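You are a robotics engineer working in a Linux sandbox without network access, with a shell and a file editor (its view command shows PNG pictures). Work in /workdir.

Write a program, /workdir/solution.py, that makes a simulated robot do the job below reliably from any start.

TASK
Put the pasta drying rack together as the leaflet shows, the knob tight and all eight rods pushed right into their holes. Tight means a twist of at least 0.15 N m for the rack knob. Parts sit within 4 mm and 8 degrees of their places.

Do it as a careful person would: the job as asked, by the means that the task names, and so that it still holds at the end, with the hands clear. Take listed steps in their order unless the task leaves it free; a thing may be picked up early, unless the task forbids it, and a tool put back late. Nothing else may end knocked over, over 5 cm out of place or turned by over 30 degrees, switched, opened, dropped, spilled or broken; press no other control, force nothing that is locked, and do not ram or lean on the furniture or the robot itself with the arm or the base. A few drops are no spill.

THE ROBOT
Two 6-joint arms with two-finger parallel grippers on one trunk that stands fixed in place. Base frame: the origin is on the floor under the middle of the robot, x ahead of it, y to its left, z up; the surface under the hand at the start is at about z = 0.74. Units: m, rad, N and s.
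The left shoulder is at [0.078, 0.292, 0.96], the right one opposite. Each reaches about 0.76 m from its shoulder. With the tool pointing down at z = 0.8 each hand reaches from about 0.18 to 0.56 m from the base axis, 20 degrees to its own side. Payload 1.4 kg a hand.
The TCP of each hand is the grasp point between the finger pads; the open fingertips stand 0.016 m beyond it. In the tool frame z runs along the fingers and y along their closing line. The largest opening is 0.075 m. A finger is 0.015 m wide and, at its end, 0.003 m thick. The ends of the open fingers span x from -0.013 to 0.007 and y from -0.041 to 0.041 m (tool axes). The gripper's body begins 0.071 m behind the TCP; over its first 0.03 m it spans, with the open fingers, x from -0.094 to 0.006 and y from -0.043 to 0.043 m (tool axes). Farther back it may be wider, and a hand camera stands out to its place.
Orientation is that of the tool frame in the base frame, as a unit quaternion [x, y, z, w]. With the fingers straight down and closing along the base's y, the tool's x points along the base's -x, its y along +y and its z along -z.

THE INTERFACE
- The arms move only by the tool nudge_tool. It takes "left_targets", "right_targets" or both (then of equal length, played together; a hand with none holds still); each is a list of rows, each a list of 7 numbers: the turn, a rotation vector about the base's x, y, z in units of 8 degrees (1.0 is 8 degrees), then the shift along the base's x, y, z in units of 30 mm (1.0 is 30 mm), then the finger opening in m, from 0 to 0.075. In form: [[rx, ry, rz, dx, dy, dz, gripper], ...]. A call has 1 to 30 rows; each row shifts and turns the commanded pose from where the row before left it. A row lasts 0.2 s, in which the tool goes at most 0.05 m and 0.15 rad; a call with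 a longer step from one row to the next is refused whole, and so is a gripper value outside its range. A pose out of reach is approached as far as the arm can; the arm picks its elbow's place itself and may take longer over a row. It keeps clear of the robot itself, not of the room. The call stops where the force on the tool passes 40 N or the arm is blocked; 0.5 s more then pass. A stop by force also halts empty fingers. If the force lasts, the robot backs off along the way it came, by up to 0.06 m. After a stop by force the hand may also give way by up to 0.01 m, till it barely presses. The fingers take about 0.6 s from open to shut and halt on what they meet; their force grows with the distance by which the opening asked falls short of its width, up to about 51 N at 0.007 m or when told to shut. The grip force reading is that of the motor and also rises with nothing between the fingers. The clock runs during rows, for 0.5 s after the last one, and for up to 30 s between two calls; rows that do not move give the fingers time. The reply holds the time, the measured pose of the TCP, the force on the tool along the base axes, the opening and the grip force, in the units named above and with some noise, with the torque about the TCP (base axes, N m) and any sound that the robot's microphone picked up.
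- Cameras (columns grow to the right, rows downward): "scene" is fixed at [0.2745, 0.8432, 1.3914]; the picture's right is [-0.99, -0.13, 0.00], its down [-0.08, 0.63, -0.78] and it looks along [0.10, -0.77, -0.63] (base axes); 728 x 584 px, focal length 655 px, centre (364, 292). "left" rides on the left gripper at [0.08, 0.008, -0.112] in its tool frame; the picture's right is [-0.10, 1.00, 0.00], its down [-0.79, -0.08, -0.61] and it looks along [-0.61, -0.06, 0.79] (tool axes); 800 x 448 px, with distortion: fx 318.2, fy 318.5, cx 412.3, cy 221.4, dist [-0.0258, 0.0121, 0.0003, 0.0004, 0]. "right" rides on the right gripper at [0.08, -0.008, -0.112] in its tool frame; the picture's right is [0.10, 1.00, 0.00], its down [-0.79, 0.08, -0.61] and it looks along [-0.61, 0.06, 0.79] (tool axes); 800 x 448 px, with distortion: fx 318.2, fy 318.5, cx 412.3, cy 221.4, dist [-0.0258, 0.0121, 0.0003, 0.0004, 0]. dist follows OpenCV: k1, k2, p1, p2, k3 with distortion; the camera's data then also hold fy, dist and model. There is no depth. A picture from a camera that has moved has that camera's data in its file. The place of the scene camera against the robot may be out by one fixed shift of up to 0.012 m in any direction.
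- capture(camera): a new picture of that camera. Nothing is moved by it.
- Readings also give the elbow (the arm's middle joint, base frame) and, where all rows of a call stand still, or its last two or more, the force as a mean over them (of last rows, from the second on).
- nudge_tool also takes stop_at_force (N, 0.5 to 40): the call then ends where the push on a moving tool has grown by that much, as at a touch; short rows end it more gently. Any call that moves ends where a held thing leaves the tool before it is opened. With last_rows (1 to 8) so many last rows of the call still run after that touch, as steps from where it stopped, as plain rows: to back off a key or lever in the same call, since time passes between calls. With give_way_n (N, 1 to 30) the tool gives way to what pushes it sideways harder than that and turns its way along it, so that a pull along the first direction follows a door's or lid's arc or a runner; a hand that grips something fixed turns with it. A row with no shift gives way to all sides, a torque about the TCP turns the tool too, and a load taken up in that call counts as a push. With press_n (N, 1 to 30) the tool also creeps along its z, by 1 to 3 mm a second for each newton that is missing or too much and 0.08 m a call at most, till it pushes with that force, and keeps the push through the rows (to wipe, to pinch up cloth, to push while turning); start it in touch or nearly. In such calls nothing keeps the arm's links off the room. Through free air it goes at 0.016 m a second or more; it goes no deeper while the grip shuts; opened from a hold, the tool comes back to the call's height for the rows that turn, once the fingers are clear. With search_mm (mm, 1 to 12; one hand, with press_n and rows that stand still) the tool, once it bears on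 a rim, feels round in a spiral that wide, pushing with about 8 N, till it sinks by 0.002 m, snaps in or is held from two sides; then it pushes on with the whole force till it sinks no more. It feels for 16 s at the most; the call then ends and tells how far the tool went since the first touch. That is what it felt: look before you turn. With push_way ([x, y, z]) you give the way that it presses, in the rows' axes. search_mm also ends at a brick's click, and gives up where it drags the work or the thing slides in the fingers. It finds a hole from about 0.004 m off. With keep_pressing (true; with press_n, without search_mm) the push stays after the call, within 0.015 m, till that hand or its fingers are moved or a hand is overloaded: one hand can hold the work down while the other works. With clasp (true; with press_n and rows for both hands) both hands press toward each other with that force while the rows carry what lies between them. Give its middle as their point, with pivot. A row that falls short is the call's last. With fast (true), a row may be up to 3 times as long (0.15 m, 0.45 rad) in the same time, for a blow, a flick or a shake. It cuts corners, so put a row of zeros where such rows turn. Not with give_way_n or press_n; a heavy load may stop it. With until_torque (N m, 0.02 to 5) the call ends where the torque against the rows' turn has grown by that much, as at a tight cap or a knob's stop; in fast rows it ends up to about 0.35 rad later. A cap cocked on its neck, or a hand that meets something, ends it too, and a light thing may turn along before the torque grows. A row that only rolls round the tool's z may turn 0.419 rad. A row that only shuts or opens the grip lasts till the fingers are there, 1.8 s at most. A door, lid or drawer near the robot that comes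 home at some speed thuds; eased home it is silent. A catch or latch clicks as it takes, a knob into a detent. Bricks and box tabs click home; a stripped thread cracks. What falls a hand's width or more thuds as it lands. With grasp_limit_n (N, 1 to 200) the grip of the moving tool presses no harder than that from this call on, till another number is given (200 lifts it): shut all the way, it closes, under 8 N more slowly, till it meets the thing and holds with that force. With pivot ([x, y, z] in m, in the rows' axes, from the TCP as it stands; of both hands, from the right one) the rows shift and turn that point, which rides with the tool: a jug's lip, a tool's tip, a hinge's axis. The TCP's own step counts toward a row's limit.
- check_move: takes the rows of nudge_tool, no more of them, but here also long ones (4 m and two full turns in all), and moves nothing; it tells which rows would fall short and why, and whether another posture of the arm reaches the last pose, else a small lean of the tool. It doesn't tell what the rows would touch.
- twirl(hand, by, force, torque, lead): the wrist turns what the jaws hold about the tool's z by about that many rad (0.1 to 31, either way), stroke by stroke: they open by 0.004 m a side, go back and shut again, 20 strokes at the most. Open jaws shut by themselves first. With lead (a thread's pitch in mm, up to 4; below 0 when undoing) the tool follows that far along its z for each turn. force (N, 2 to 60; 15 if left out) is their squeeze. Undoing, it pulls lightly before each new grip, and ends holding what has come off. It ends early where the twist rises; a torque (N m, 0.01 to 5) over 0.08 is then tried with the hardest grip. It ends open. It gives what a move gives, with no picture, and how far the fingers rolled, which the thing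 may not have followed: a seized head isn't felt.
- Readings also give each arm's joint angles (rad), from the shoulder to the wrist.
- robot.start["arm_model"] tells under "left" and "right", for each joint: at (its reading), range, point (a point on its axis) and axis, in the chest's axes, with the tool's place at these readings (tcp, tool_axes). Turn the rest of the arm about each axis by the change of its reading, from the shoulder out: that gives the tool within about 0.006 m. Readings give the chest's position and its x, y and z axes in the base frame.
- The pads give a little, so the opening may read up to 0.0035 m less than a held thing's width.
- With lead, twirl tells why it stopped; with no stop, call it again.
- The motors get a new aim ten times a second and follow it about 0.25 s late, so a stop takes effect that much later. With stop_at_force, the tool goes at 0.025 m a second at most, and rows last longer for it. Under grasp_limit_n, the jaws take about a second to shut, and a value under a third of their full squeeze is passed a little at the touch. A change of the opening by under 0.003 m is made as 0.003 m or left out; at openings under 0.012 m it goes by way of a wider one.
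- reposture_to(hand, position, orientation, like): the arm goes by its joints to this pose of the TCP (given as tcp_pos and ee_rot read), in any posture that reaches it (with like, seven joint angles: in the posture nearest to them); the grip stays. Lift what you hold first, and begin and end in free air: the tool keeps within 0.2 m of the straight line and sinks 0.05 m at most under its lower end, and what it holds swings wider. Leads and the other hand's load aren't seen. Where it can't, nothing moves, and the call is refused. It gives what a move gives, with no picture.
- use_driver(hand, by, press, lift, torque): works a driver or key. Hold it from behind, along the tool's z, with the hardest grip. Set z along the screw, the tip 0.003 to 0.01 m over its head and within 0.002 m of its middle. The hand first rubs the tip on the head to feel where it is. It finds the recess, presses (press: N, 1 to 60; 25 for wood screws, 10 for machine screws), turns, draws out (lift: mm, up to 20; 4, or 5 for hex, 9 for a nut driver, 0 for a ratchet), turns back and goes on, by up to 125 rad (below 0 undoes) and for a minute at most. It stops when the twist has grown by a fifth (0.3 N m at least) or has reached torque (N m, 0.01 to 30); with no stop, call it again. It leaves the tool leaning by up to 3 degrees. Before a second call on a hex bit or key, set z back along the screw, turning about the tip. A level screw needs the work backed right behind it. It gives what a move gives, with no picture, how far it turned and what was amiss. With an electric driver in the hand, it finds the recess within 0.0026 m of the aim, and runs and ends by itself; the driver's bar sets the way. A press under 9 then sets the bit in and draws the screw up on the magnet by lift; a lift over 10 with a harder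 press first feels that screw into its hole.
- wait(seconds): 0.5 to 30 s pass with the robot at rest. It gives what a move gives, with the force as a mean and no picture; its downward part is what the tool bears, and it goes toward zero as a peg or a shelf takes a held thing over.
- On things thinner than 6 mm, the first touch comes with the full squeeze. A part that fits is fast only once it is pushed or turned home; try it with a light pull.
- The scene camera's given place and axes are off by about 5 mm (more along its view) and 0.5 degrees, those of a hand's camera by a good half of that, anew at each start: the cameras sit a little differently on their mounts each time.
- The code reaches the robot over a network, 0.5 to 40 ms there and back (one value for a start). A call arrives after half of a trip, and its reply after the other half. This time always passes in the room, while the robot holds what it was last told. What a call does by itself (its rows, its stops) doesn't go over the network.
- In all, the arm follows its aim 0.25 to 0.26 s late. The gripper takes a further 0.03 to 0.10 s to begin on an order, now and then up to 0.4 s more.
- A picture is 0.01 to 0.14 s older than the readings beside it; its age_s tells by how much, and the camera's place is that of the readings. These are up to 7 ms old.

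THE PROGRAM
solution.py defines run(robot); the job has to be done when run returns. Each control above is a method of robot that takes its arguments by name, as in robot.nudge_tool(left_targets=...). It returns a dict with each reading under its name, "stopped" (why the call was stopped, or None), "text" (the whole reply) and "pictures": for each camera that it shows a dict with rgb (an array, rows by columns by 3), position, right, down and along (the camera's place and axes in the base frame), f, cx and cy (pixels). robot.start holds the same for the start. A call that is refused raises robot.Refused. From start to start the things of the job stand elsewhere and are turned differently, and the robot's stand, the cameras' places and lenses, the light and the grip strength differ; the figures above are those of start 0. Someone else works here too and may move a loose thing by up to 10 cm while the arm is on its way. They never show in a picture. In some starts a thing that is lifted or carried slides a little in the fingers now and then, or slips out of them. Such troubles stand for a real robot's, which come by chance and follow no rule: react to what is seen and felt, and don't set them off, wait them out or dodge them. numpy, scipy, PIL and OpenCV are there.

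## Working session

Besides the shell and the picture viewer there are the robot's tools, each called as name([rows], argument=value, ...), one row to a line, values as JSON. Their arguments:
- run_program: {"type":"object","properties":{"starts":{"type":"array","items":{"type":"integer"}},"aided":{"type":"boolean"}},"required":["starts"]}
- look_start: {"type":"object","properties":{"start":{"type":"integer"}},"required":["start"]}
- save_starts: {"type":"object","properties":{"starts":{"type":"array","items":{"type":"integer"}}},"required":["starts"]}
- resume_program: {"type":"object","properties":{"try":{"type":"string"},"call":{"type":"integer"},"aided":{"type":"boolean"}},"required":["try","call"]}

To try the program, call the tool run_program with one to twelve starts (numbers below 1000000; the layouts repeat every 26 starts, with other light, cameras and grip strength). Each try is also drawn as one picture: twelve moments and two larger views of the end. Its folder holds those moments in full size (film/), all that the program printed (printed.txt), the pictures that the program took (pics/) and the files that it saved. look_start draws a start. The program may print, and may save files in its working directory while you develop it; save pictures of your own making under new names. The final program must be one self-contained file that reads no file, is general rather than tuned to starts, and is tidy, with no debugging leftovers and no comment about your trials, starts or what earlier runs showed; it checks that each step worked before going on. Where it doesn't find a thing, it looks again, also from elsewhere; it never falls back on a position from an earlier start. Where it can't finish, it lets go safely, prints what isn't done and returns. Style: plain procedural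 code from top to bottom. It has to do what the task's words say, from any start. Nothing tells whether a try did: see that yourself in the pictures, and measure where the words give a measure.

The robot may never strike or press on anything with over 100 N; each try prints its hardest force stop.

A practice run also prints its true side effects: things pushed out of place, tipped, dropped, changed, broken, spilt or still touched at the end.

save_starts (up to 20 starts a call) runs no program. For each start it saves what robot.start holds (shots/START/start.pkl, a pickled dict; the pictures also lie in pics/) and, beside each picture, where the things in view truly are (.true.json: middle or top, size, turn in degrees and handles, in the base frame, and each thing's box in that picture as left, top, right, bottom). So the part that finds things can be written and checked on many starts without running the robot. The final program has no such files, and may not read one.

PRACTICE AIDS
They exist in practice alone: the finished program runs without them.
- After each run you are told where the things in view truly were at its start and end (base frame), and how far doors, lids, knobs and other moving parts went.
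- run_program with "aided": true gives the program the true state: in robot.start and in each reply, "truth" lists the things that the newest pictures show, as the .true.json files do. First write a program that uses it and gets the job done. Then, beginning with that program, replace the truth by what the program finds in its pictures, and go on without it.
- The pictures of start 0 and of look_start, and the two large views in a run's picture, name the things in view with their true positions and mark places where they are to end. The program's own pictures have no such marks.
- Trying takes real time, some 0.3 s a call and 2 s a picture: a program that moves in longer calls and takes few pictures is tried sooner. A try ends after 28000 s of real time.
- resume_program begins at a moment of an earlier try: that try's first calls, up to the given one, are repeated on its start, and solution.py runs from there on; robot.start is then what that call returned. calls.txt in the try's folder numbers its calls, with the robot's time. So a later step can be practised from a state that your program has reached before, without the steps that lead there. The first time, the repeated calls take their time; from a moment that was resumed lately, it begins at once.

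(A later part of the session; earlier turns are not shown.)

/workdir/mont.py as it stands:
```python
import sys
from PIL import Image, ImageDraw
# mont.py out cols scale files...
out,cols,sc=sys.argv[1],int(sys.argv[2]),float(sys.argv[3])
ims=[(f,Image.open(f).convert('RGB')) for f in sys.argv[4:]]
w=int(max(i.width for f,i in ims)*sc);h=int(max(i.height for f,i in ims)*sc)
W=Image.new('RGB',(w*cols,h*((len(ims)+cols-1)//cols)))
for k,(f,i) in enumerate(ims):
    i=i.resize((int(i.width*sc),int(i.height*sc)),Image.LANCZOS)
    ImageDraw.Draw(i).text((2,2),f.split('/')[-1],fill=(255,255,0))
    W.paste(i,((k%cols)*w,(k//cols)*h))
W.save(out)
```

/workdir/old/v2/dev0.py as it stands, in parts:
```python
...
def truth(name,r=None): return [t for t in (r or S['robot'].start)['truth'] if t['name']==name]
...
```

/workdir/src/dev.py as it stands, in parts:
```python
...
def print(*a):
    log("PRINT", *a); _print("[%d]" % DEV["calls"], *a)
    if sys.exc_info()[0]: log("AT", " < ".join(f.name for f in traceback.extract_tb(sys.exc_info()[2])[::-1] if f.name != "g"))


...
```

```bash
cd /workdir; grep -v "see scene" runs/035_start0/log.txt | sed -n '/^\[9[0-9] /,/^\[135 /p' | cut -c1-200
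```

```text
[90 123s|194]   see right PO 0.89/0.5 UP 0.96/0.3 LO 0.99/0.3 KN 0.91/0.2 RE 0.93/0.2 GR 0.91/0.1 | PO [ 0.6 -0.4 37. ] [-0.7 -0.8  0. ]
[91 123s|196]   see left PO 0.39/0.0 | PO [ 0.6 -0.4 37. ] [-0.7 -0.8  0. ]
[91 123s|196]   search_in_hand (False, '[ 1.3 -1.6  9.3] [   0.1 -100.4   -0.6]')
[92 125s|198]   move left miss [ 0.4 -0.2  0.4] F[-0.6, 0.1, 0.3] M-0.02 w25.5 | PO [ 0.2  0.2 32.4] [-0.1 -0.4  0. ]
[93 125s|199]   move left miss [0.4 0.  0.8] F[-0.8, 0.2, 0.4] M0.00 w25.5 | PO [ 0.2  0.2 32.4] [-0.1 -0.3  0.1]
[94 125s|200]   see right PO 0.88/0.4 UP 0.96/0.1 LO 0.99/0.1 KN 0.90/0.1 RE 0.94/0.1 GR 0.89/0.1 | PO [ 0.2  0.  32.8] [-0.2 -0.4  0.1]
[95 125s|202]   see left PO 0.41/0.0 | PO [ 0.2  0.  32.8] [-0.2 -0.4  0.1]
[95 125s|203]   search_in_hand (False, '[ 1.  -1.7  9.4] [   0.1 -100.5   -0.6]')
[96 129s|207]   move left miss [ 1.7 -2.1  7.3] F[-1.9, 2.8, 2.4] M0.06 w25.5 | PO [ 1.7 -2.1 27.6] [-1.  -1.  -0.1]
[97 129s|208]   see right PO 0.83/0.3 UP 0.93/2.5 LO 0.99/2.5 KN 0.90/0.1 RE 0.93/0.1 GR 0.87/0.1 | PO [-0.4 -0.5 27.8] [-0.9 -0.9 -0.1]
[98 129s|209]   see left PO 0.47/0.0 | PO [-0.4 -0.5 27.8] [-0.9 -0.9 -0.1]
[98 129s|210]   search_in_hand (False, '[ 0.8 -1.9  9.2] [   0.2 -100.4   -0.6]')
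[99 132s|213]   move left miss [-0.5  0.4 -1.7] F[-0.6, 0.9, -3.5] M-0.03 w25.5 | PO [-0.5  0.4 31. ] [0.  0.2 0. ]
[100 132s|214]   see right PO 0.89/0.5 UP 0.96/0.1 LO 0.99/0.1 KN 0.93/0.1 RE 0.94/0.1 GR 0.91/0.1 | PO [-0.9  0.5 30.7] [-0.1  0.2  0. ]
[101 132s|215]   see left PO 0.36/0.0 | PO [-0.9  0.5 30.7] [-0.1  0.2  0. ]
[101 132s|216]   search_in_hand (False, '[ 1.2 -2.   9. ] [   0.2 -100.4   -0.7]')
[102 135s|219]   move left miss [ 1.6 -1.8  7. ] F[-0.1, 0.7, 2.2] M-0.06 w25.5 | PO [ 1.7 -1.9 27.2] [-1.2 -0.8  0.1]
[103 135s|220]   see right PO 0.90/0.9 UP 0.94/3.3 LO 0.98/3.3 KN 0.92/0.1 RE 0.93/0.1 GR 0.93/0.1 | PO [-0.3 -0.1 27.8] [-1.2 -0.8  0.1]
[104 135s|222]   see left PO 0.41/0.0 | PO [-0.3 -0.1 27.8] [-1.2 -0.8  0.1]
[104 135s|222]   search_in_hand (False, '[ 0.7 -2.1  9.6] [   0.2 -100.3   -0.7]')
[105 138s|226]   move left miss [-1.1  0.6 -2.7] F[-0.5, 1.2, -3.6] M-0.02 w25.5 | PO [-1.1  0.6 30.1] [-0.1  0.2  0.1]
[106 138s|227]   see right PO 0.90/0.2 UP 0.94/0.1 LO 0.96/0.1 KN 0.96/0.1 RE 0.93/0.1 GR 0.89/0.1 | PO [-1.3  0.7 30.1] [-0.2  0.2  0. ]
[107 138s|229]   see left PO 0.36/0.0 | PO [-1.3  0.7 30.1] [-0.2  0.2  0. ]
[107 138s|230]   search_in_hand (False, '[ 0.8 -2.1  9.4] [   0.2 -100.4   -0.8]')
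[108 141s|233]   move left miss [ 1.2 -1.9  7.1] F[-1.8, 1.8, 2.2] M0.00 w25.3 | PO [ 1.2 -2.  27.4] [-1.2 -1.  -0.2]
[109 141s|234]   see right PO 0.86/0.2 UP 0.95/3.0 LO 0.99/2.9 KN 0.91/0.1 RE 0.92/0.1 GR 0.92/0.1 | PO [-0.9 -0.  27.6] [-1.1 -1.  -0. ]
[110 141s|235]   see left PO 0.37/0.0 | PO [-0.9 -0.  27.6] [-1.1 -1.  -0. ]
[110 141s|236]   search_in_hand (False, '[ 0.6 -2.2  9.5] [   0.3 -100.3   -0.8]')
[111 144s|239]   move left miss [-0.5  1.7 -2.2] F[-0.4, -0.2, -3.3] M0.00 w25.3 | PO [-0.5  1.7 30.3] [0.3 0.1 0.1]
[112 144s|241]   see right PO 0.89/0.4 UP 0.95/0.1 LO 0.98/0.1 KN 0.96/0.1 RE 0.92/0.1 GR 0.95/0.1 | PO [-0.2  1.6 30.4] [0.2 0.1 0.2]
[113 144s|242]   see left PO 0.37/0.0 | PO [-0.2  1.6 30.4] [0.2 0.1 0.2]
[113 144s|242]   search_in_hand (False, '[ 0.4 -2.1  9.8] [   0.3 -100.4   -0.8]')
[114 147s|245]   move left miss [ 2.2 -1.7  8.9] F[0.7, 0.9, 2.3] M0.01 w25.3 | PO [ 2.3 -1.8 29.2] [-1.  -1.2 -0.1]
[114 147s|245] PRINT Setback: the rack post does not go on
[114 147s|245] AT fit_on < next_step < next_step < work
[114 147s|245] GET_CLEAR
[115 148s|247]   move left miss [-1.7  0.3 -2.6] F[1.1, -0.3, -3.7] M0.04 w25.3 | PO [ 0.6 -1.5 43.4] [-1.1 -1.1 -0.3]
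[116 148s|248]   see left  | PO [ 0.6 -1.5 43.4] [-1.1 -1.1 -0.3]
[117 148s|249]   see right LO 0.98/0.2 UP 0.96/0.2 RE 0.93/0.0 GR 0.84/0.1 KN 0.93/0.0 r5 0.69/0.2 r6 0.69/0.2 | PO [ 0.6 -1.7 43.4] [-1.1 -1.1 -0.3]
[117 148s|249] STEP
[118 148s|251] FIT_ON PO
[119 153s|256]   move right miss [0.2 2.7 1.2] F[-0.6, -0.2, -0.8] M0.05 w74.5 | PO [ 0.7 -1.8 43.9] [-1.2 -1.2 -0.3]
[120 154s|257]   move left miss [-0.2  0.9 -1.4] F[0.7, 0.1, -2.8] M-0.04 w25.3 | PO [-0.2  0.9 44.6] [-0.1 -0.1  0.2]
[121 154s|258]   see left PO 0.41/0.0 | PO [-0.2  0.9 44.6] [-0.1 -0.1  0.2]
[121 154s|258]   search_in_hand (False, '[ 0.4 -2.1  9.8] [   0.2 -100.4   -0.8]')
[122 159s|264]   move right miss [ 2.1 -3.   0.2] F[0.8, 0.2, 0.8] M-0.06 w74.5 | PO [-0.1  0.8 45.1] [-0.1 -0.1  0.2]
[123 159s|265]   see right PO 0.88/0.4 UP 0.96/0.8 LO 0.99/0.8 KN 0.96/0.7 RE 0.94/0.7 GR 0.91/0.6 | PO [ 0.3  0.7 45.1] [ 0.  -0.1  0.2]
[124 159s|266]   see left PO 0.40/0.0 | PO [ 0.3  0.7 45.1] [ 0.  -0.1  0.2]
[124 159s|267]   search_in_hand (False, '[ 0.4 -1.9  9.9] [   0.3 -100.3   -0.7]')
[125 162s|269]   move left miss [ 0.2 -0.3 -1. ] F[2.0, 0.0, 0.8] M-0.02 w25.3 | PO [ 0.2 -0.3 30.9] [ 0.3  0.3 -0.1]
[126 162s|270]   move left miss [-0.2  0.3 -0.9] F[0.6, 1.1, 1.2] M0.01 w25.3 | PO [ 0.2 -0.3 30.9] [ 0.3  0.4 -0. ]
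[127 163s|271]   move left miss [-0.3  0.2 -1.1] F[-0.3, 0.3, -0.7] M-0.01 w25.3 | PO [ 0.2 -0.3 30.7] [ 0.4  0.4 -0.1]
[128 163s|272]   see right PO 0.89/0.4 UP 0.94/0.1 LO 0.99/0.1 KN 0.96/0.1 RE 0.94/0.1 GR 0.90/0.1 | PO [ 0.1 -0.  30.6] [ 0.3  0.3 -0. ]
[129 163s|273]   see left PO 0.38/0.0 | PO [ 0.1 -0.  30.6] [ 0.3  0.3 -0. ]
[129 163s|274]   search_in_hand (False, '[ 0.6 -1.8  9.7] [   0.2 -100.4   -0.7]')
[130 165s|276]   move left miss [ 0.2 -0.4 -0.2] F[-0.2, -1.1, 0.1] M0.03 w25.3 | PO [ 0.6 -0.7 31.6] [-0.  -0.1 -0.1]
[131 166s|277]   move left miss [-0.7  0.4 -1.8] F[0.8, -1.7, -3.0] M0.08 w25.3 | PO [-0.5  0.  30.2] [ 0.2  0.3 -0.1]
[132 166s|278]   see right PO 0.87/0.2 UP 0.95/0.0 LO 0.99/0.0 KN 0.94/0.0 RE 0.93/0.0 GR 0.90/0.0 | PO [-0.7  0.2 30.2] [ 0.2  0.3 -0.1]
[133 166s|279]   see left PO 0.41/0.0 | PO [-0.7  0.2 30.2] [ 0.2  0.3 -0.1]
[133 166s|280]   search_in_hand (False, '[ 0.6 -1.8  9.4] [   0.2 -100.3   -0.7]')
[134 168s|283]   move left miss [ 1.1 -1.3  7.3] F[-1.3, 1.1, 2.7] M-0.04 w25.3 | PO [ 1.2 -1.4 27.5] [-0.9 -0.6  0. ]
[135 168s|284]   see right PO 0.91/0.1 UP 0.97/1.3 LO 0.99/1.2 KN 0.95/0.1 RE 0.94/0.1 GR 0.92/0.1 | PO [ 0.1 -0.7 27.5] [-0.9 -0.6  0.1]
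```

```bash
cd /workdir; sed -n '/^\[28[0-9] /,/^\[312 /p' runs/035_start0/log.txt | cut -c1-220; ls runs/035_start0/ov | tail -30
```

```text
[280 333s|584]   move right miss [ 0.4 -0.1 -0.4] F[2.4, 2.3, 1.1] M0.00 w58.7 | GR [ 0.4 -0.1  8.6] [-0.  -0.1 -0. ]
[281 334s|586]   move right miss [0.1 0.2 1.1] F[1.3, 2.5, 0.0] M0.00 w58.7 | GR [0.1 0.2 2.1] [ 0.1 -0.2 -0. ]
[282 335s|587]   grip right 74.5
[284 337s|589]   see left GR 0.81/1.3 SP 0.83/0.6 RE 0.87/0.6 | 
[285 337s|590]   see right GR 0.76/0.8 SP 0.79/0.2 RE 0.96/0.3 KN 0.84/0.3 | 
[285 337s|590]   seated ('GR', np.True_, [0.4, 0.5, 0.4])
[285 337s|590] JOIN_RACK GR
[285 337s|590] STEP
[286 337s|592]   see scene LO 0.98/1.1 UP 0.94/1.1 PO 0.80/0.7 RE 0.93/0.5 SP 0.82/0.4 GR 0.82/0.4 KN 0.97/0.0 r1 0.91/0.0 r3 0.90/0.0 r4 0.93/0.0 r5 0.91/0.0 r6 0.89/0.0 r7 0.93/0.0 r8 0.93/0.0 | 
[286 337s|592]   seated ('KN', np.False_, [180.9, -259.7, 0.1])
[286 337s|592] PICK KN 
[287 342s|596] TAKE_HOLD right KN [0.  0.  3.6] [  0. 140.   0.]
[289 347s|601]   see right KN 0.99/3.8 UP 0.92/3.6 LO 0.97/3.6 r6 0.86/4.2 | 
[294 353s|607]   grip right 30.1
[296 354s|609]   see right KN 0.94/0.8 UP 0.94/1.0 r5 0.75/2.1 | 
[296 354s|609] STEP
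[297 354s|610]   see scene UP 0.78/0.0 r5 0.92/0.1 r6 0.91/0.1 r7 0.88/0.1 r8 0.93/0.1 | 
[297 354s|611] FIT_ON KN
[298 359s|617]   move right miss [-2.2  2.5 -1.9] F[-0.2, -0.1, 0.7] M-0.02 w30.1 | KN [-2.3  2.5 27.1] [-0.2  0.3  0. ]
[299 359s|618]   see right KN 0.94/0.1 GR 0.84/0.6 SP 0.84/0.5 RE 0.89/0.5 | KN [-2.2  2.  27.4] [-0.3  0.1 -0. ]
[300 363s|623]   move left miss [1.8 1.5 2.3] F[0.2, -0.4, 1.6] M0.06 w74.5 | KN [-2.1  2.1 27. ] [-0.3  0.1 -0. ]
[301 363s|624]   see left KN 0.98/0.7 GR 0.81/0.9 | KN [-2.7  1.5 27.2] [-0.7  0.1  0. ]
[302 363s|625]   see right KN 0.92/0.2 GR 0.83/0.1 SP 0.84/0.1 RE 0.89/0.1 | KN [-2.7  1.5 27.3] [-0.7  0.   0. ]
[302 363s|625] PRINT Setback: the rack post is not where it was
[302 363s|625] AT look_twice < fit_on < next_step < next_step < work
[302 363s|625] GET_CLEAR
[303 363s|626]   see left GR 0.82/0.7 | KN [-3.2  1.9 27.3] [-0.8  0.   0. ]
[304 363s|627]   see right RE 0.89/0.6 SP 0.84/0.6 GR 0.83/0.7 r5 0.79/1.0 r6 0.88/1.0 r7 0.87/0.9 r8 0.89/0.9 | KN [-2.7  1.5 27.3] [-0.8 -0.   0. ]
[304 363s|627] STEP
[305 363s|628]   see scene LO 0.98/0.8 UP 0.95/0.8 PO 0.79/0.4 RE 0.95/0.3 SP 0.83/0.3 GR 0.74/0.2 r1 0.91/0.0 r3 0.91/0.0 r4 0.94/0.0 r5 0.92/0.0 r6 0.90/0.0 r7 0.93/0.0 r8 0.90/0.0 | KN [-2.6  1.5 27.3] [-0.7  0.   0. 
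[305 363s|628] FIT_ON KN
[306 368s|633]   move left miss [ 0.7 -2.3  0.2] F[0.5, 0.1, 0.8] M0.00 w74.5 | KN [-2.7  1.4 26.9] [-0.7  0.1  0. ]
[307 368s|634]   move right miss [-1.1  1.2 -0.8] F[0.5, -0.4, -0.4] M0.01 w30.1 | KN [-1.1  1.1 28.2] [-0.2  0.   0. ]
[308 368s|635]   see right KN 0.98/0.1 GR 0.84/0.9 SP 0.84/0.9 RE 0.89/0.9 | KN [-2.   0.7 28.2] [-0.3  0.1  0. ]
[309 372s|639]   move left miss [0.8 1.2 1.6] F[2.3, 1.0, 0.3] M-0.06 w74.5 | KN [-1.9  0.6 28.5] [-0.2  0.1  0. ]
[310 372s|640]   see left KN 0.95/0.8 GR 0.84/1.7 | KN [-1.4  1.3 28.1] [-0.6  0.   0. ]
[311 372s|641]   see right KN 0.97/0.1 GR 0.84/0.1 SP 0.84/0.1 RE 0.89/0.1 | KN [-1.3  1.3 28.2] [-0.5  0.1  0. ]
[311 372s|641] PRINT Setback: the rack post is not where it was
[311 372s|641] AT look_twice < fit_on < next_step < next_step < work
[311 372s|641] GET_CLEAR
[312 372s|642]   see left GR 0.86/0.6 | KN [-1.7  1.8 28.2] [-0.7  0.1 -0. ]
297_scene.jpg
299_right.jpg
301_left.jpg
302_right.jpg
303_left.jpg
304_right.jpg
305_scene.jpg
308_right.jpg
310_left.jpg
311_right.jpg
312_left.jpg
313_right.jpg
314_scene.jpg
317_right.jpg
319_left.jpg
320_right.jpg
321_left.jpg
322_right.jpg
323_scene.jpg
326_right.jpg
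328_left.jpg
329_right.jpg
330_left.jpg
331_right.jpg
332_scene.jpg
335_right.jpg
337_left.jpg
338_right.jpg
339_left.jpg
340_right.jpg
```

```bash
cd /workdir; grep -v "see scene" runs/035_start0/log.txt | sed -n '/PICK PO/,/^\[92 /p' | cut -c1-200; sed -n '/^\[135 /,/JOIN_RACK PO/p' runs/035_start0/log.txt | cut -c1-200; cd runs/035_start0/ov; python3 /workdir/mont.py /workdir/tmp/m.png 2 0.8 091_left.jpg 094_right.jpg 097_right.jpg $(ls 08[0-5]_left.jpg | tail -1)
```

```text
[55 78s|131] PICK PO 
[56 82s|134] TAKE_HOLD left PO [ -7.   0. -12.] [ 0. 85.  0.]
[58 86s|139]   see left PO 0.93/1.5 r8 0.86/1.3 r7 0.91/1.3 r6 0.87/1.3 | 
[61 90s|142]   grip left 25.3
[63 91s|145]   see left PO 0.82/0.3 r8 0.89/0.5 r7 0.86/0.5 r6 0.88/0.5 | 
[63 91s|145] SET_DOWN PO [426.6 248.7 753. ] [ 1.9 90.  -1.9]
[65 93s|149]   see left PO 0.90/0.3 GR 0.91/0.5 r8 0.86/0.7 r7 0.78/0.7 | 
[67 96s|152]   move left miss [ 0.2 -0.6  1.2] F[-1.2, 1.0, 2.2] M-0.03 w25.3 | 
[68 97s|153]   grip left 46.5
[69 98s|154]   enter PO [426.6 248.7 753. ] [ 1.9 90.  -1.9]
[70 98s|156]   see left PO 0.91/1.2 GR 0.93/0.2 r8 0.89/0.3 r7 0.84/0.3 | 
[70 98s|156] STEP
[71 98s|157]   seated ('PO', np.False_, [249.5, -122.8, 97.0])
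[71 98s|157] PICK PO 
[71 98s|157] TAKE_HOLD left PO [-7.3  0.   5. ] [  0. 100.   0.]
[73 101s|160]   see left PO 0.96/1.6 GR 0.92/1.4 r8 0.89/1.6 r7 0.91/1.5 | 
[78 106s|164]   grip left 25.5
[80 108s|168]   see left PO 0.54/0.2 GR 0.87/0.3 r8 0.91/0.2 r7 0.90/0.2 | 
[80 108s|169]   search_in_hand (False, '[ 4.2 -0.3  7.9] [  -0.1 -100.1    0.1]')
[80 108s|169] STEP
[81 108s|171] FIT_ON PO
[82 114s|177]   move left miss [-0.   1.6 -3.3] F[0.2, 0.0, 1.2] M0.00 w25.5 | PO [-0.1  1.7 42.6] [0.4 0.8 0.1]
[83 114s|178]   see left PO 0.55/0.0 | PO [-0.1  1.7 42.6] [0.4 0.8 0.1]
[83 114s|179]   search_in_hand (False, '[ 4.2 -0.3  7.9] [  -0.1 -100.1    0.1]')
[84 119s|184]   move right miss [ 1.1 -2.9 -1.2] F[-1.1, -0.4, 1.5] M-0.04 w74.5 | PO [-0.3  1.7 42.3] [0.5 0.9 0.1]
[85 119s|187]   see right PO 0.91/4.1 UP 0.93/0.9 LO 0.98/0.9 KN 0.91/0.8 RE 0.94/0.8 GR 0.91/0.7 | PO [ 0.1 -0.3 46.3] [-0.1  0.7 -0.3]
[86 119s|188]   see left PO 0.55/0.0 | PO [ 0.1 -0.3 46.3] [-0.1  0.7 -0.3]
[86 119s|189]   search_in_hand (False, '[ 1.5 -1.4  8.9] [   0.1 -100.4   -0.6]')
[87 121s|191]   move left miss [-0.7  0.9 -2.6] F[1.7, 0.7, 1.1] M-0.03 w25.5 | PO [-0.7  0.9 29.3] [0.1 0.3 0.1]
[88 122s|192]   move left miss [-0.2  0.2 -0.6] F[-0.5, 0.0, 0.8] M-0.03 w25.5 | PO [-0.4  0.5 30.7] [-0.2  0.1  0.1]
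[89 123s|193]   move left miss [ 0.6 -0.3  4.9] F[1.0, -1.7, -3.1] M0.03 w25.5 | PO [ 0.3  0.1 36.9] [-0.7 -0.7 -0. ]
[90 123s|194]   see right PO 0.89/0.5 UP 0.96/0.3 LO 0.99/0.3 KN 0.91/0.2 RE 0.93/0.2 GR 0.91/0.1 | PO [ 0.6 -0.4 37. ] [-0.7 -0.8  0. ]
[91 123s|196]   see left PO 0.39/0.0 | PO [ 0.6 -0.4 37. ] [-0.7 -0.8  0. ]
[91 123s|196]   search_in_hand (False, '[ 1.3 -1.6  9.3] [   0.1 -100.4   -0.6]')
[92 125s|198]   move left miss [ 0.4 -0.2  0.4] F[-0.6, 0.1, 0.3] M-0.02 w25.5 | PO [ 0.2  0.2 32.4] [-0.1 -0.4  0. ]
[135 168s|284]   see right PO 0.91/0.1 UP 0.97/1.3 LO 0.99/1.2 KN 0.95/0.1 RE 0.94/0.1 GR 0.92/0.1 | PO [ 0.1 -0.7 27.5] [-0.9 -0.6  0.1]
[136 168s|285]   see left PO 0.36/0.0 | PO [ 0.1 -0.7 27.5] [-0.9 -0.6  0.1]
[136 168s|286]   search_in_hand (False, '[ 0.6 -1.9  9.3] [   0.3 -100.3   -0.7]')
[137 171s|291]   move left miss [-0.8  0.2 -0.1] F[2.2, -0.6, -4.7] M-0.02 w25.3 | PO [-0.8  0.2 32.5] [-0.3 -0.2  0. ]
[138 171s|293]   see right PO 0.87/0.2 UP 0.96/0.1 LO 0.99/0.1 KN 0.95/0.1 RE 0.94/0.1 GR 0.91/0.1 | PO [-0.8  0.1 32.3] [-0.3 -0.2  0. ]
[139 171s|295]   see left PO 0.37/0.0 | PO [-0.8  0.1 32.3] [-0.3 -0.2  0. ]
[139 171s|295]   search_in_hand (False, '[ 0.7 -2.   9.4] [   0.2 -100.3   -0.7]')
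[140 174s|301]   move left miss [-0.1 -1.   1.8] F[0.3, 0.0, 1.0] M0.00 w25.3 | PO [-0.1 -1.  21.9] [-0.4 -0.4 -0.2]
[141 176s|305]   move left miss [ 0.2 -0.9  3.1] F[-1.5, 0.6, 1.8] M-0.01 w25.3 | PO [ 0.2 -1.  13.2] [-0.5 -0.3 -0.2]
[142 176s|306]   grip left 46.5
[144 178s|309]   see right PO 0.90/1.9 UP 0.96/0.2 LO 0.99/0.2 KN 0.95/0.1 RE 0.95/0.1 GR 0.93/0.1 | 
[145 178s|310]   see left PO 0.95/1.8 | 
[145 178s|310]   seated ('PO', np.True_, [0.3, 0.3, 0.3])
[145 178s|310] JOIN_RACK PO
```

View /workdir/tmp/m.png

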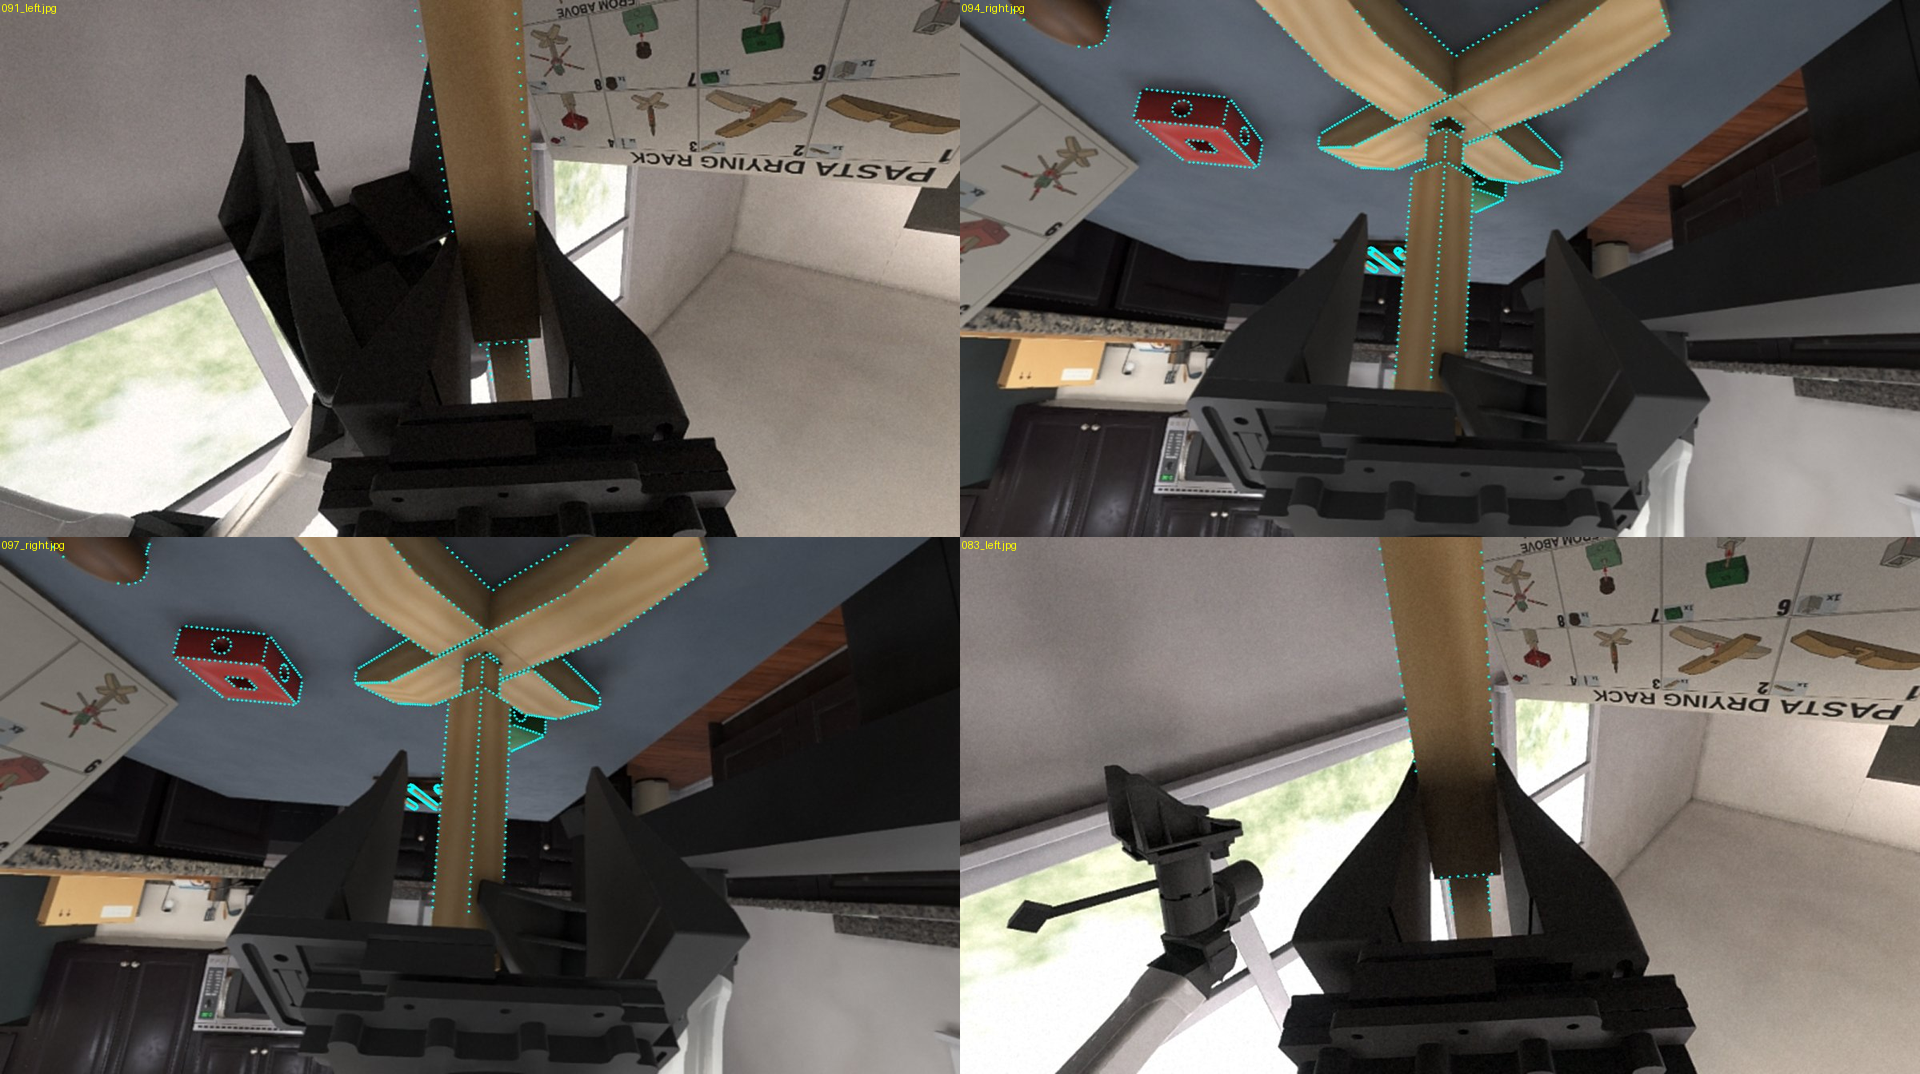

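```bash
cd /workdir; python3 - <<'EOF'
import json
for l in open('runs/035_start0/truth.jsonl'):
    c,t=json.loads(l)
    if c in (94,97,100,103,138,144):
        print(c,[{k:v for k,v in x.items() if k not in('box','size','camera')} for x in t if x['name'] in('rack post','upper foot bar')])
EOF
grep -v "see scene" runs/035_start0/log.txt | sed -n '/FIT_ON GR/,/^\[281 /p' | cut -c1-170 | head -75
```

```text
94 [{'name': 'upper foot bar', 'centre': [0.39, -0.005, 0.754], 'yaw': 45.0, 'tilt': 0, 'foot_top_z': [0.74, 0.768]}, {'name': 'rack post', 'centre': [0.39, -0.003, 0.907], 'yaw': -135.0, 'tilt': 0, 'foot_top_z': [0.772, 1.042]}]
97 [{'name': 'upper foot bar', 'centre': [0.392, -0.007, 0.754], 'yaw': 45.0, 'tilt': 0, 'foot_top_z': [0.74, 0.768]}, {'name': 'rack post', 'centre': [0.391, -0.005, 0.902], 'yaw': -135.0, 'tilt': 1, 'foot_top_z': [0.767, 1.037]}]
100 [{'name': 'upper foot bar', 'centre': [0.392, -0.007, 0.754], 'yaw': 45.0, 'tilt': 0, 'foot_top_z': [0.74, 0.768]}, {'name': 'rack post', 'centre': [0.391, -0.004, 0.905], 'yaw': -135.0, 'tilt': 0, 'foot_top_z': [0.77, 1.04]}]
103 [{'name': 'upper foot bar', 'centre': [0.394, -0.009, 0.754], 'yaw': 45.0, 'tilt': 0, 'foot_top_z': [0.74, 0.768]}, {'name': 'rack post', 'centre': [0.394, -0.007, 0.902], 'yaw': -135.0, 'tilt': 1, 'foot_top_z': [0.766, 1.037]}]
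138 [{'name': 'upper foot bar', 'centre': [0.397, -0.011, 0.754], 'yaw': 45.0, 'tilt': 0, 'foot_top_z': [0.74, 0.768]}, {'name': 'rack post', 'centre': [0.396, -0.009, 0.907], 'yaw': -135.0, 'tilt': 0, 'foot_top_z': [0.771, 1.042]}]
144 [{'name': 'upper foot bar', 'centre': [0.397, -0.011, 0.754], 'yaw': 45.0, 'tilt': 0, 'foot_top_z': [0.74, 0.768]}, {'name': 'rack post', 'centre': [0.397, -0.011, 0.876], 'yaw': -135.0, 'tilt': 0, 'foot_top_z': [0.741, 1.011]}]
[227 285s|475] FIT_ON GR
[228 290s|484]   move right miss [-2.6 -1.  -2.8] F[-2.1, -4.0, -3.5] M0.05 w58.7 | GR [-2.6 -1.1 50.2] [-0.5  0.3  0.4]
[229 290s|485]   see right GR 0.93/0.1 PO 0.56/0.6 SP 0.90/0.7 RE 0.94/0.6 | GR [-2.9 -1.6 50.4] [-0.4  0.3  0.3]
[230 294s|490]   move left miss [1.7 1.4 4.3] F[2.2, 0.4, 1.6] M0.03 w74.5 | GR [-2.1 -2.2 50.6] [-0.4  0.2  0.2]
[231 294s|491]   see left GR 0.94/1.0 PO 0.80/0.7 SP 0.95/0.6 RE 0.94/0.6 | GR [-3.3 -2.3 50.9] [-0.4  0.1  0.2]
[232 294s|493]   see right GR 0.94/0.2 PO 0.66/0.5 SP 0.75/0.5 RE 0.92/0.5 | GR [-3.4 -1.9 50.9] [-0.4  0.1  0.1]
[233 296s|495]   move right miss [0.7 1.8 5.3] F[0.5, 2.7, 1.8] M0.01 w58.7 | GR [ 0.7  1.8 34.3] [ 0.4 -0.5  0. ]
[234 297s|497]   move right miss [ 0.9 -0.5 -3.1] F[-1.6, -1.8, -1.1] M0.01 w58.7 | GR [ 0.9 -0.4 26. ] [-0.3  0.1 -0.2]
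[235 297s|498]   move right miss [ 0.5  0.5 -2. ] F[2.4, 1.9, -0.4] M-0.02 w58.7 | GR [ 0.5  0.5 27. ] [-0.2  0.2  0.3]
[236 297s|499]   see left GR 0.91/1.1 PO 0.78/0.6 SP 0.95/0.5 RE 0.90/0.5 | GR [-0.1  0.6 26.5] [-0.2  0.3  0.4]
[237 297s|500]   see right GR 0.89/0.5 PO 0.76/1.0 SP 0.68/0.9 RE 0.99/0.9 r5 0.82/0.7 | GR [-0.3  1.  26.5] [-0.2  0.3  0.4]
[238 299s|502]   move right miss [-0.3 -0.2  0.9] F[1.4, 3.0, -0.1] M0.01 w58.7 | GR [-0.3 -0.1 30. ] [ 0.  -0.   0.3]
[239 299s|503]   see left GR 0.93/0.2 PO 0.84/0.2 SP 0.96/0.2 RE 0.95/0.2 | GR [ 0.  -0.1 29.8] [ 0.  -0.1  0.3]
[240 299s|504]   see right GR 0.90/0.1 PO 0.80/0.2 SP 0.77/0.2 RE 0.99/0.2 r5 0.85/0.3 | GR [-0.   0.  29.9] [ 0.1 -0.1  0.3]
[241 300s|507]   move right miss [3.9 2.5 6. ] F[1.7, 2.2, 2.5] M0.05 w58.7 | GR [ 4.   2.6 24. ] [ 0.9 -1.2 -0.2]
[242 300s|508]   see left GR 0.93/0.2 PO 0.81/1.4 SP 0.95/2.1 RE 0.94/1.9 | GR [ 1.8  1.5 24.2] [ 1.1 -1.8 -0.2]
[243 300s|510]   see right GR 0.86/0.1 PO 0.79/0.8 SP 0.78/0.8 RE 0.98/0.8 | GR [ 2.1  0.7 24.2] [ 1.2 -1.7 -0.2]
[244 303s|514]   move right miss [ 0.5  1.5 -0.4] F[-0.9, -1.7, -2.3] M0.02 w58.7 | GR [ 0.5  1.6 28.8] [ 0.5 -0.3  0.1]
[245 303s|515]   see left GR 0.91/0.1 PO 0.78/1.8 SP 0.94/2.6 RE 0.94/2.3 | GR [ 2.4  3.7 28.8] [0.1 0.  0.2]
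[246 303s|516]   see right GR 0.92/0.1 PO 0.73/0.3 SP 0.76/0.4 RE 0.99/0.4 r5 0.77/0.2 | GR [ 2.5  3.2 28.8] [0.2 0.1 0.3]
[247 305s|519]   move right miss [3.3 1.2 6.5] F[1.1, 2.5, 1.6] M0.04 w58.7 | GR [ 3.5  1.3 24.4] [ 0.8 -1.  -0.3]
[248 305s|521]   see left GR 0.93/0.2 PO 0.77/0.9 SP 0.96/1.4 RE 0.94/1.2 | GR [ 2.6  2.6 24.3] [ 0.5 -1.2 -0.4]
[249 305s|522]   see right GR 0.88/0.2 PO 0.76/0.5 SP 0.84/0.5 RE 0.99/0.5 | GR [ 2.3  3.  24.3] [ 0.5 -1.1 -0.3]
[250 307s|526]   move right miss [0.1 2.6 0.1] F[-2.6, -1.4, -2.1] M-0.02 w58.7 | GR [ 0.1  2.6 29.3] [ 0.3 -0.1  0.1]
[251 307s|527]   see left GR 0.92/0.2 PO 0.79/0.9 SP 0.94/1.3 RE 0.94/1.2 | GR [ 1.3  1.6 29.4] [ 0.5 -0.1  0.1]
[252 307s|528]   see right GR 0.91/0.1 PO 0.80/0.4 SP 0.82/0.4 RE 0.99/0.4 | GR [ 1.4  1.3 29.4] [ 0.6 -0.   0. ]
[253 309s|531]   move right miss [3.1 0.7 5.9] F[2.9, 4.1, 2.5] M0.01 w58.7 | GR [ 3.2  0.8 23.9] [ 0.8 -0.9 -0.3]
[254 309s|532]   see left GR 0.94/0.2 PO 0.74/1.0 SP 0.95/1.3 RE 0.94/1.2 | GR [ 2.   0.3 24.1] [ 1.  -1.3 -0.3]
[255 309s|533]   see right GR 0.86/0.1 PO 0.76/0.3 SP 0.80/0.3 RE 0.97/0.3 | GR [ 2.1  0.1 24.1] [ 1.1 -1.1 -0.3]
[256 311s|537]   move right miss [ 0.4  1.  -0.2] F[-2.7, -3.6, -3.1] M0.00 w58.7 | GR [ 0.4  1.  29. ] [0.2 0.2 0. ]
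[257 311s|538]   see left GR 0.92/0.1 PO 0.78/0.8 SP 0.96/1.1 RE 0.92/1.0 | GR [ 1.1  2.  29. ] [0.1 0.2 0.1]
[258 311s|540]   see right GR 0.92/0.1 PO 0.82/0.6 SP 0.84/0.6 RE 0.99/0.6 r5 0.81/0.4 | GR [ 1.4  1.5 28.9] [0.  0.3 0.2]
[259 313s|543]   move right miss [1.3 1.2 2.9] F[1.5, 1.5, 0.4] M0.05 w58.7 | GR [ 1.4  1.3 20.9] [ 0.4 -0.6 -0.1]
[259 313s|543] PRINT Setback: the green hub does not go on
[259 313s|543] AT fit_on < next_step < next_step < work
[259 313s|543] GET_CLEAR
[260 315s|546]   move right miss [0.1 1.1 0.5] F[-1.9, -2.6, -2.2] M-0.02 w58.7 | GR [ 1.6  2.4 53.5] [ 0.7 -0.8  0.1]
[261 315s|547]   see left PO 0.85/0.2 RE 0.93/0.1 SP 0.96/0.1 | GR [ 1.5  2.3 53.5] [ 0.8 -0.7 -0.1]
[262 315s|549]   see right PO 0.62/0.2 RE 0.95/0.1 SP 0.91/0.1 | GR [ 1.7  2.3 53.6] [ 0.8 -0.5 -0.3]
[262 315s|549] STEP
[263 315s|550] FIT_ON GR
[264 319s|556]   move left miss [-0.1 -1.8 -1.9] F[0.6, -0.6, 1.8] M-0.01 w74.5 | GR [ 1.8  2.4 53.7] [ 0.8 -0.7 -0.2]
[265 320s|557]   move right miss [ 0.4  1.7 -0.2] F[0.3, -0.8, -0.8] M-0.01 w58.7 | GR [ 0.4  1.7 52.8] [0.1 0.1 0.2]
[266 320s|558]   see right GR 0.92/0.0 PO 0.69/0.2 SP 0.94/0.1 RE 0.88/0.1 | GR [ 0.6  1.6 52.8] [0.  0.3 0.3]
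[267 324s|564]   move left miss [0.3 1.5 0.8] F[0.7, -0.3, -0.2] M0.00 w74.5 | GR [ 0.6  1.6 52.8] [0.  0.3 0.3]
[268 324s|565]   see left GR 0.93/0.7 PO 0.81/1.0 SP 0.95/0.9 RE 0.95/0.9 | GR [ 0.7  1.6 52.7] [0.1 0.2 0.4]
[269 324s|566]   see right GR 0.92/0.1 PO 0.64/0.1 SP 0.90/0.1 RE 0.96/0.0 | GR [ 0.7  1.6 52.7] [0.1 0.3 0.4]
[270 326s|570]   move right miss [1.5 0.2 1.1] F[1.5, 2.5, 0.7] M0.04 w58.7 | GR [ 1.5  0.2 30.1] [ 0.2 -0.2 -0.1]
[271 327s|571]   move right miss [-1.5 -2.  -1.3] F[1.7, 4.2, 1.9] M0.02 w58.7 | GR [-1.4 -2.1 27.9] [-0.1  0.5 -0.2]
[272 328s|573]   move right miss [0.4 0.8 0.5] F[0.9, 2.2, -0.3] M-0.02 w58.7 | GR [ 0.4  0.7 29.4] [0.5 0.1 0. ]
[273 328s|574]   see left GR 0.92/0.2 PO 0.77/0.1 SP 0.95/0.1 RE 0.95/0.1 | GR [ 0.2  0.8 29.3] [0.5 0.  0.1]
[274 328s|575]   see right GR 0.89/0.2 PO 0.80/0.3 SP 0.80/0.3 RE 0.98/0.3 r5 0.76/0.6 | GR [ 0.1  0.9 29.2] [0.4 0.1 0.2]
[275 329s|576]   move right miss [-0.2 -0.3  1.5] F[1.9, 3.3, 1.3] M-0.01 w58.7 | GR [-0.2 -0.3 30.6] [ 0.3 -0.1  0.2]
[276 330s|578]   move right miss [-0.7 -0.8  0. ] F[-2.0, -3.9, -2.7] M0.00 w58.7 | GR [-0.7 -0.8 29. ] [0.2 0.1 0. ]
[277 330s|579]   see left GR 0.93/0.3 PO 0.78/0.1 SP 0.94/0.1 RE 0.95/0.1 | GR [-0.6 -0.9 29.1] [ 0.2 -0.1 -0. ]
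[278 330s|580]   see right GR 0.92/0.1 PO 0.77/0.2 SP 0.83/0.2 RE 0.99/0.2 r5 0.57/0.3 | GR [-0.7 -0.7 29.1] [ 0.2  0.  -0. ]
[279 332s|582]   move right miss [0.2 0.3 0.1] F[-0.2, -0.4, 1.3] M0.00 w58.7 | GR [ 0.2  0.2 18.1] [-0.1  0.2 -0.1]
[280 333s|584]   move right miss [ 0.4 -0.1 -0.4] F[2.4, 2.3, 1.1] M0.00 w58.7 | GR [ 0.4 -0.1  8.6] [-0.  -0.1 -0. ]
[281 334s|586]   move right miss [0.1 0.2 1.1] F[1.3, 2.5, 0.0] M0.00 w58.7 | GR [0.1 0.2 2.1] [ 0.1 -0.2 -0. ]
```

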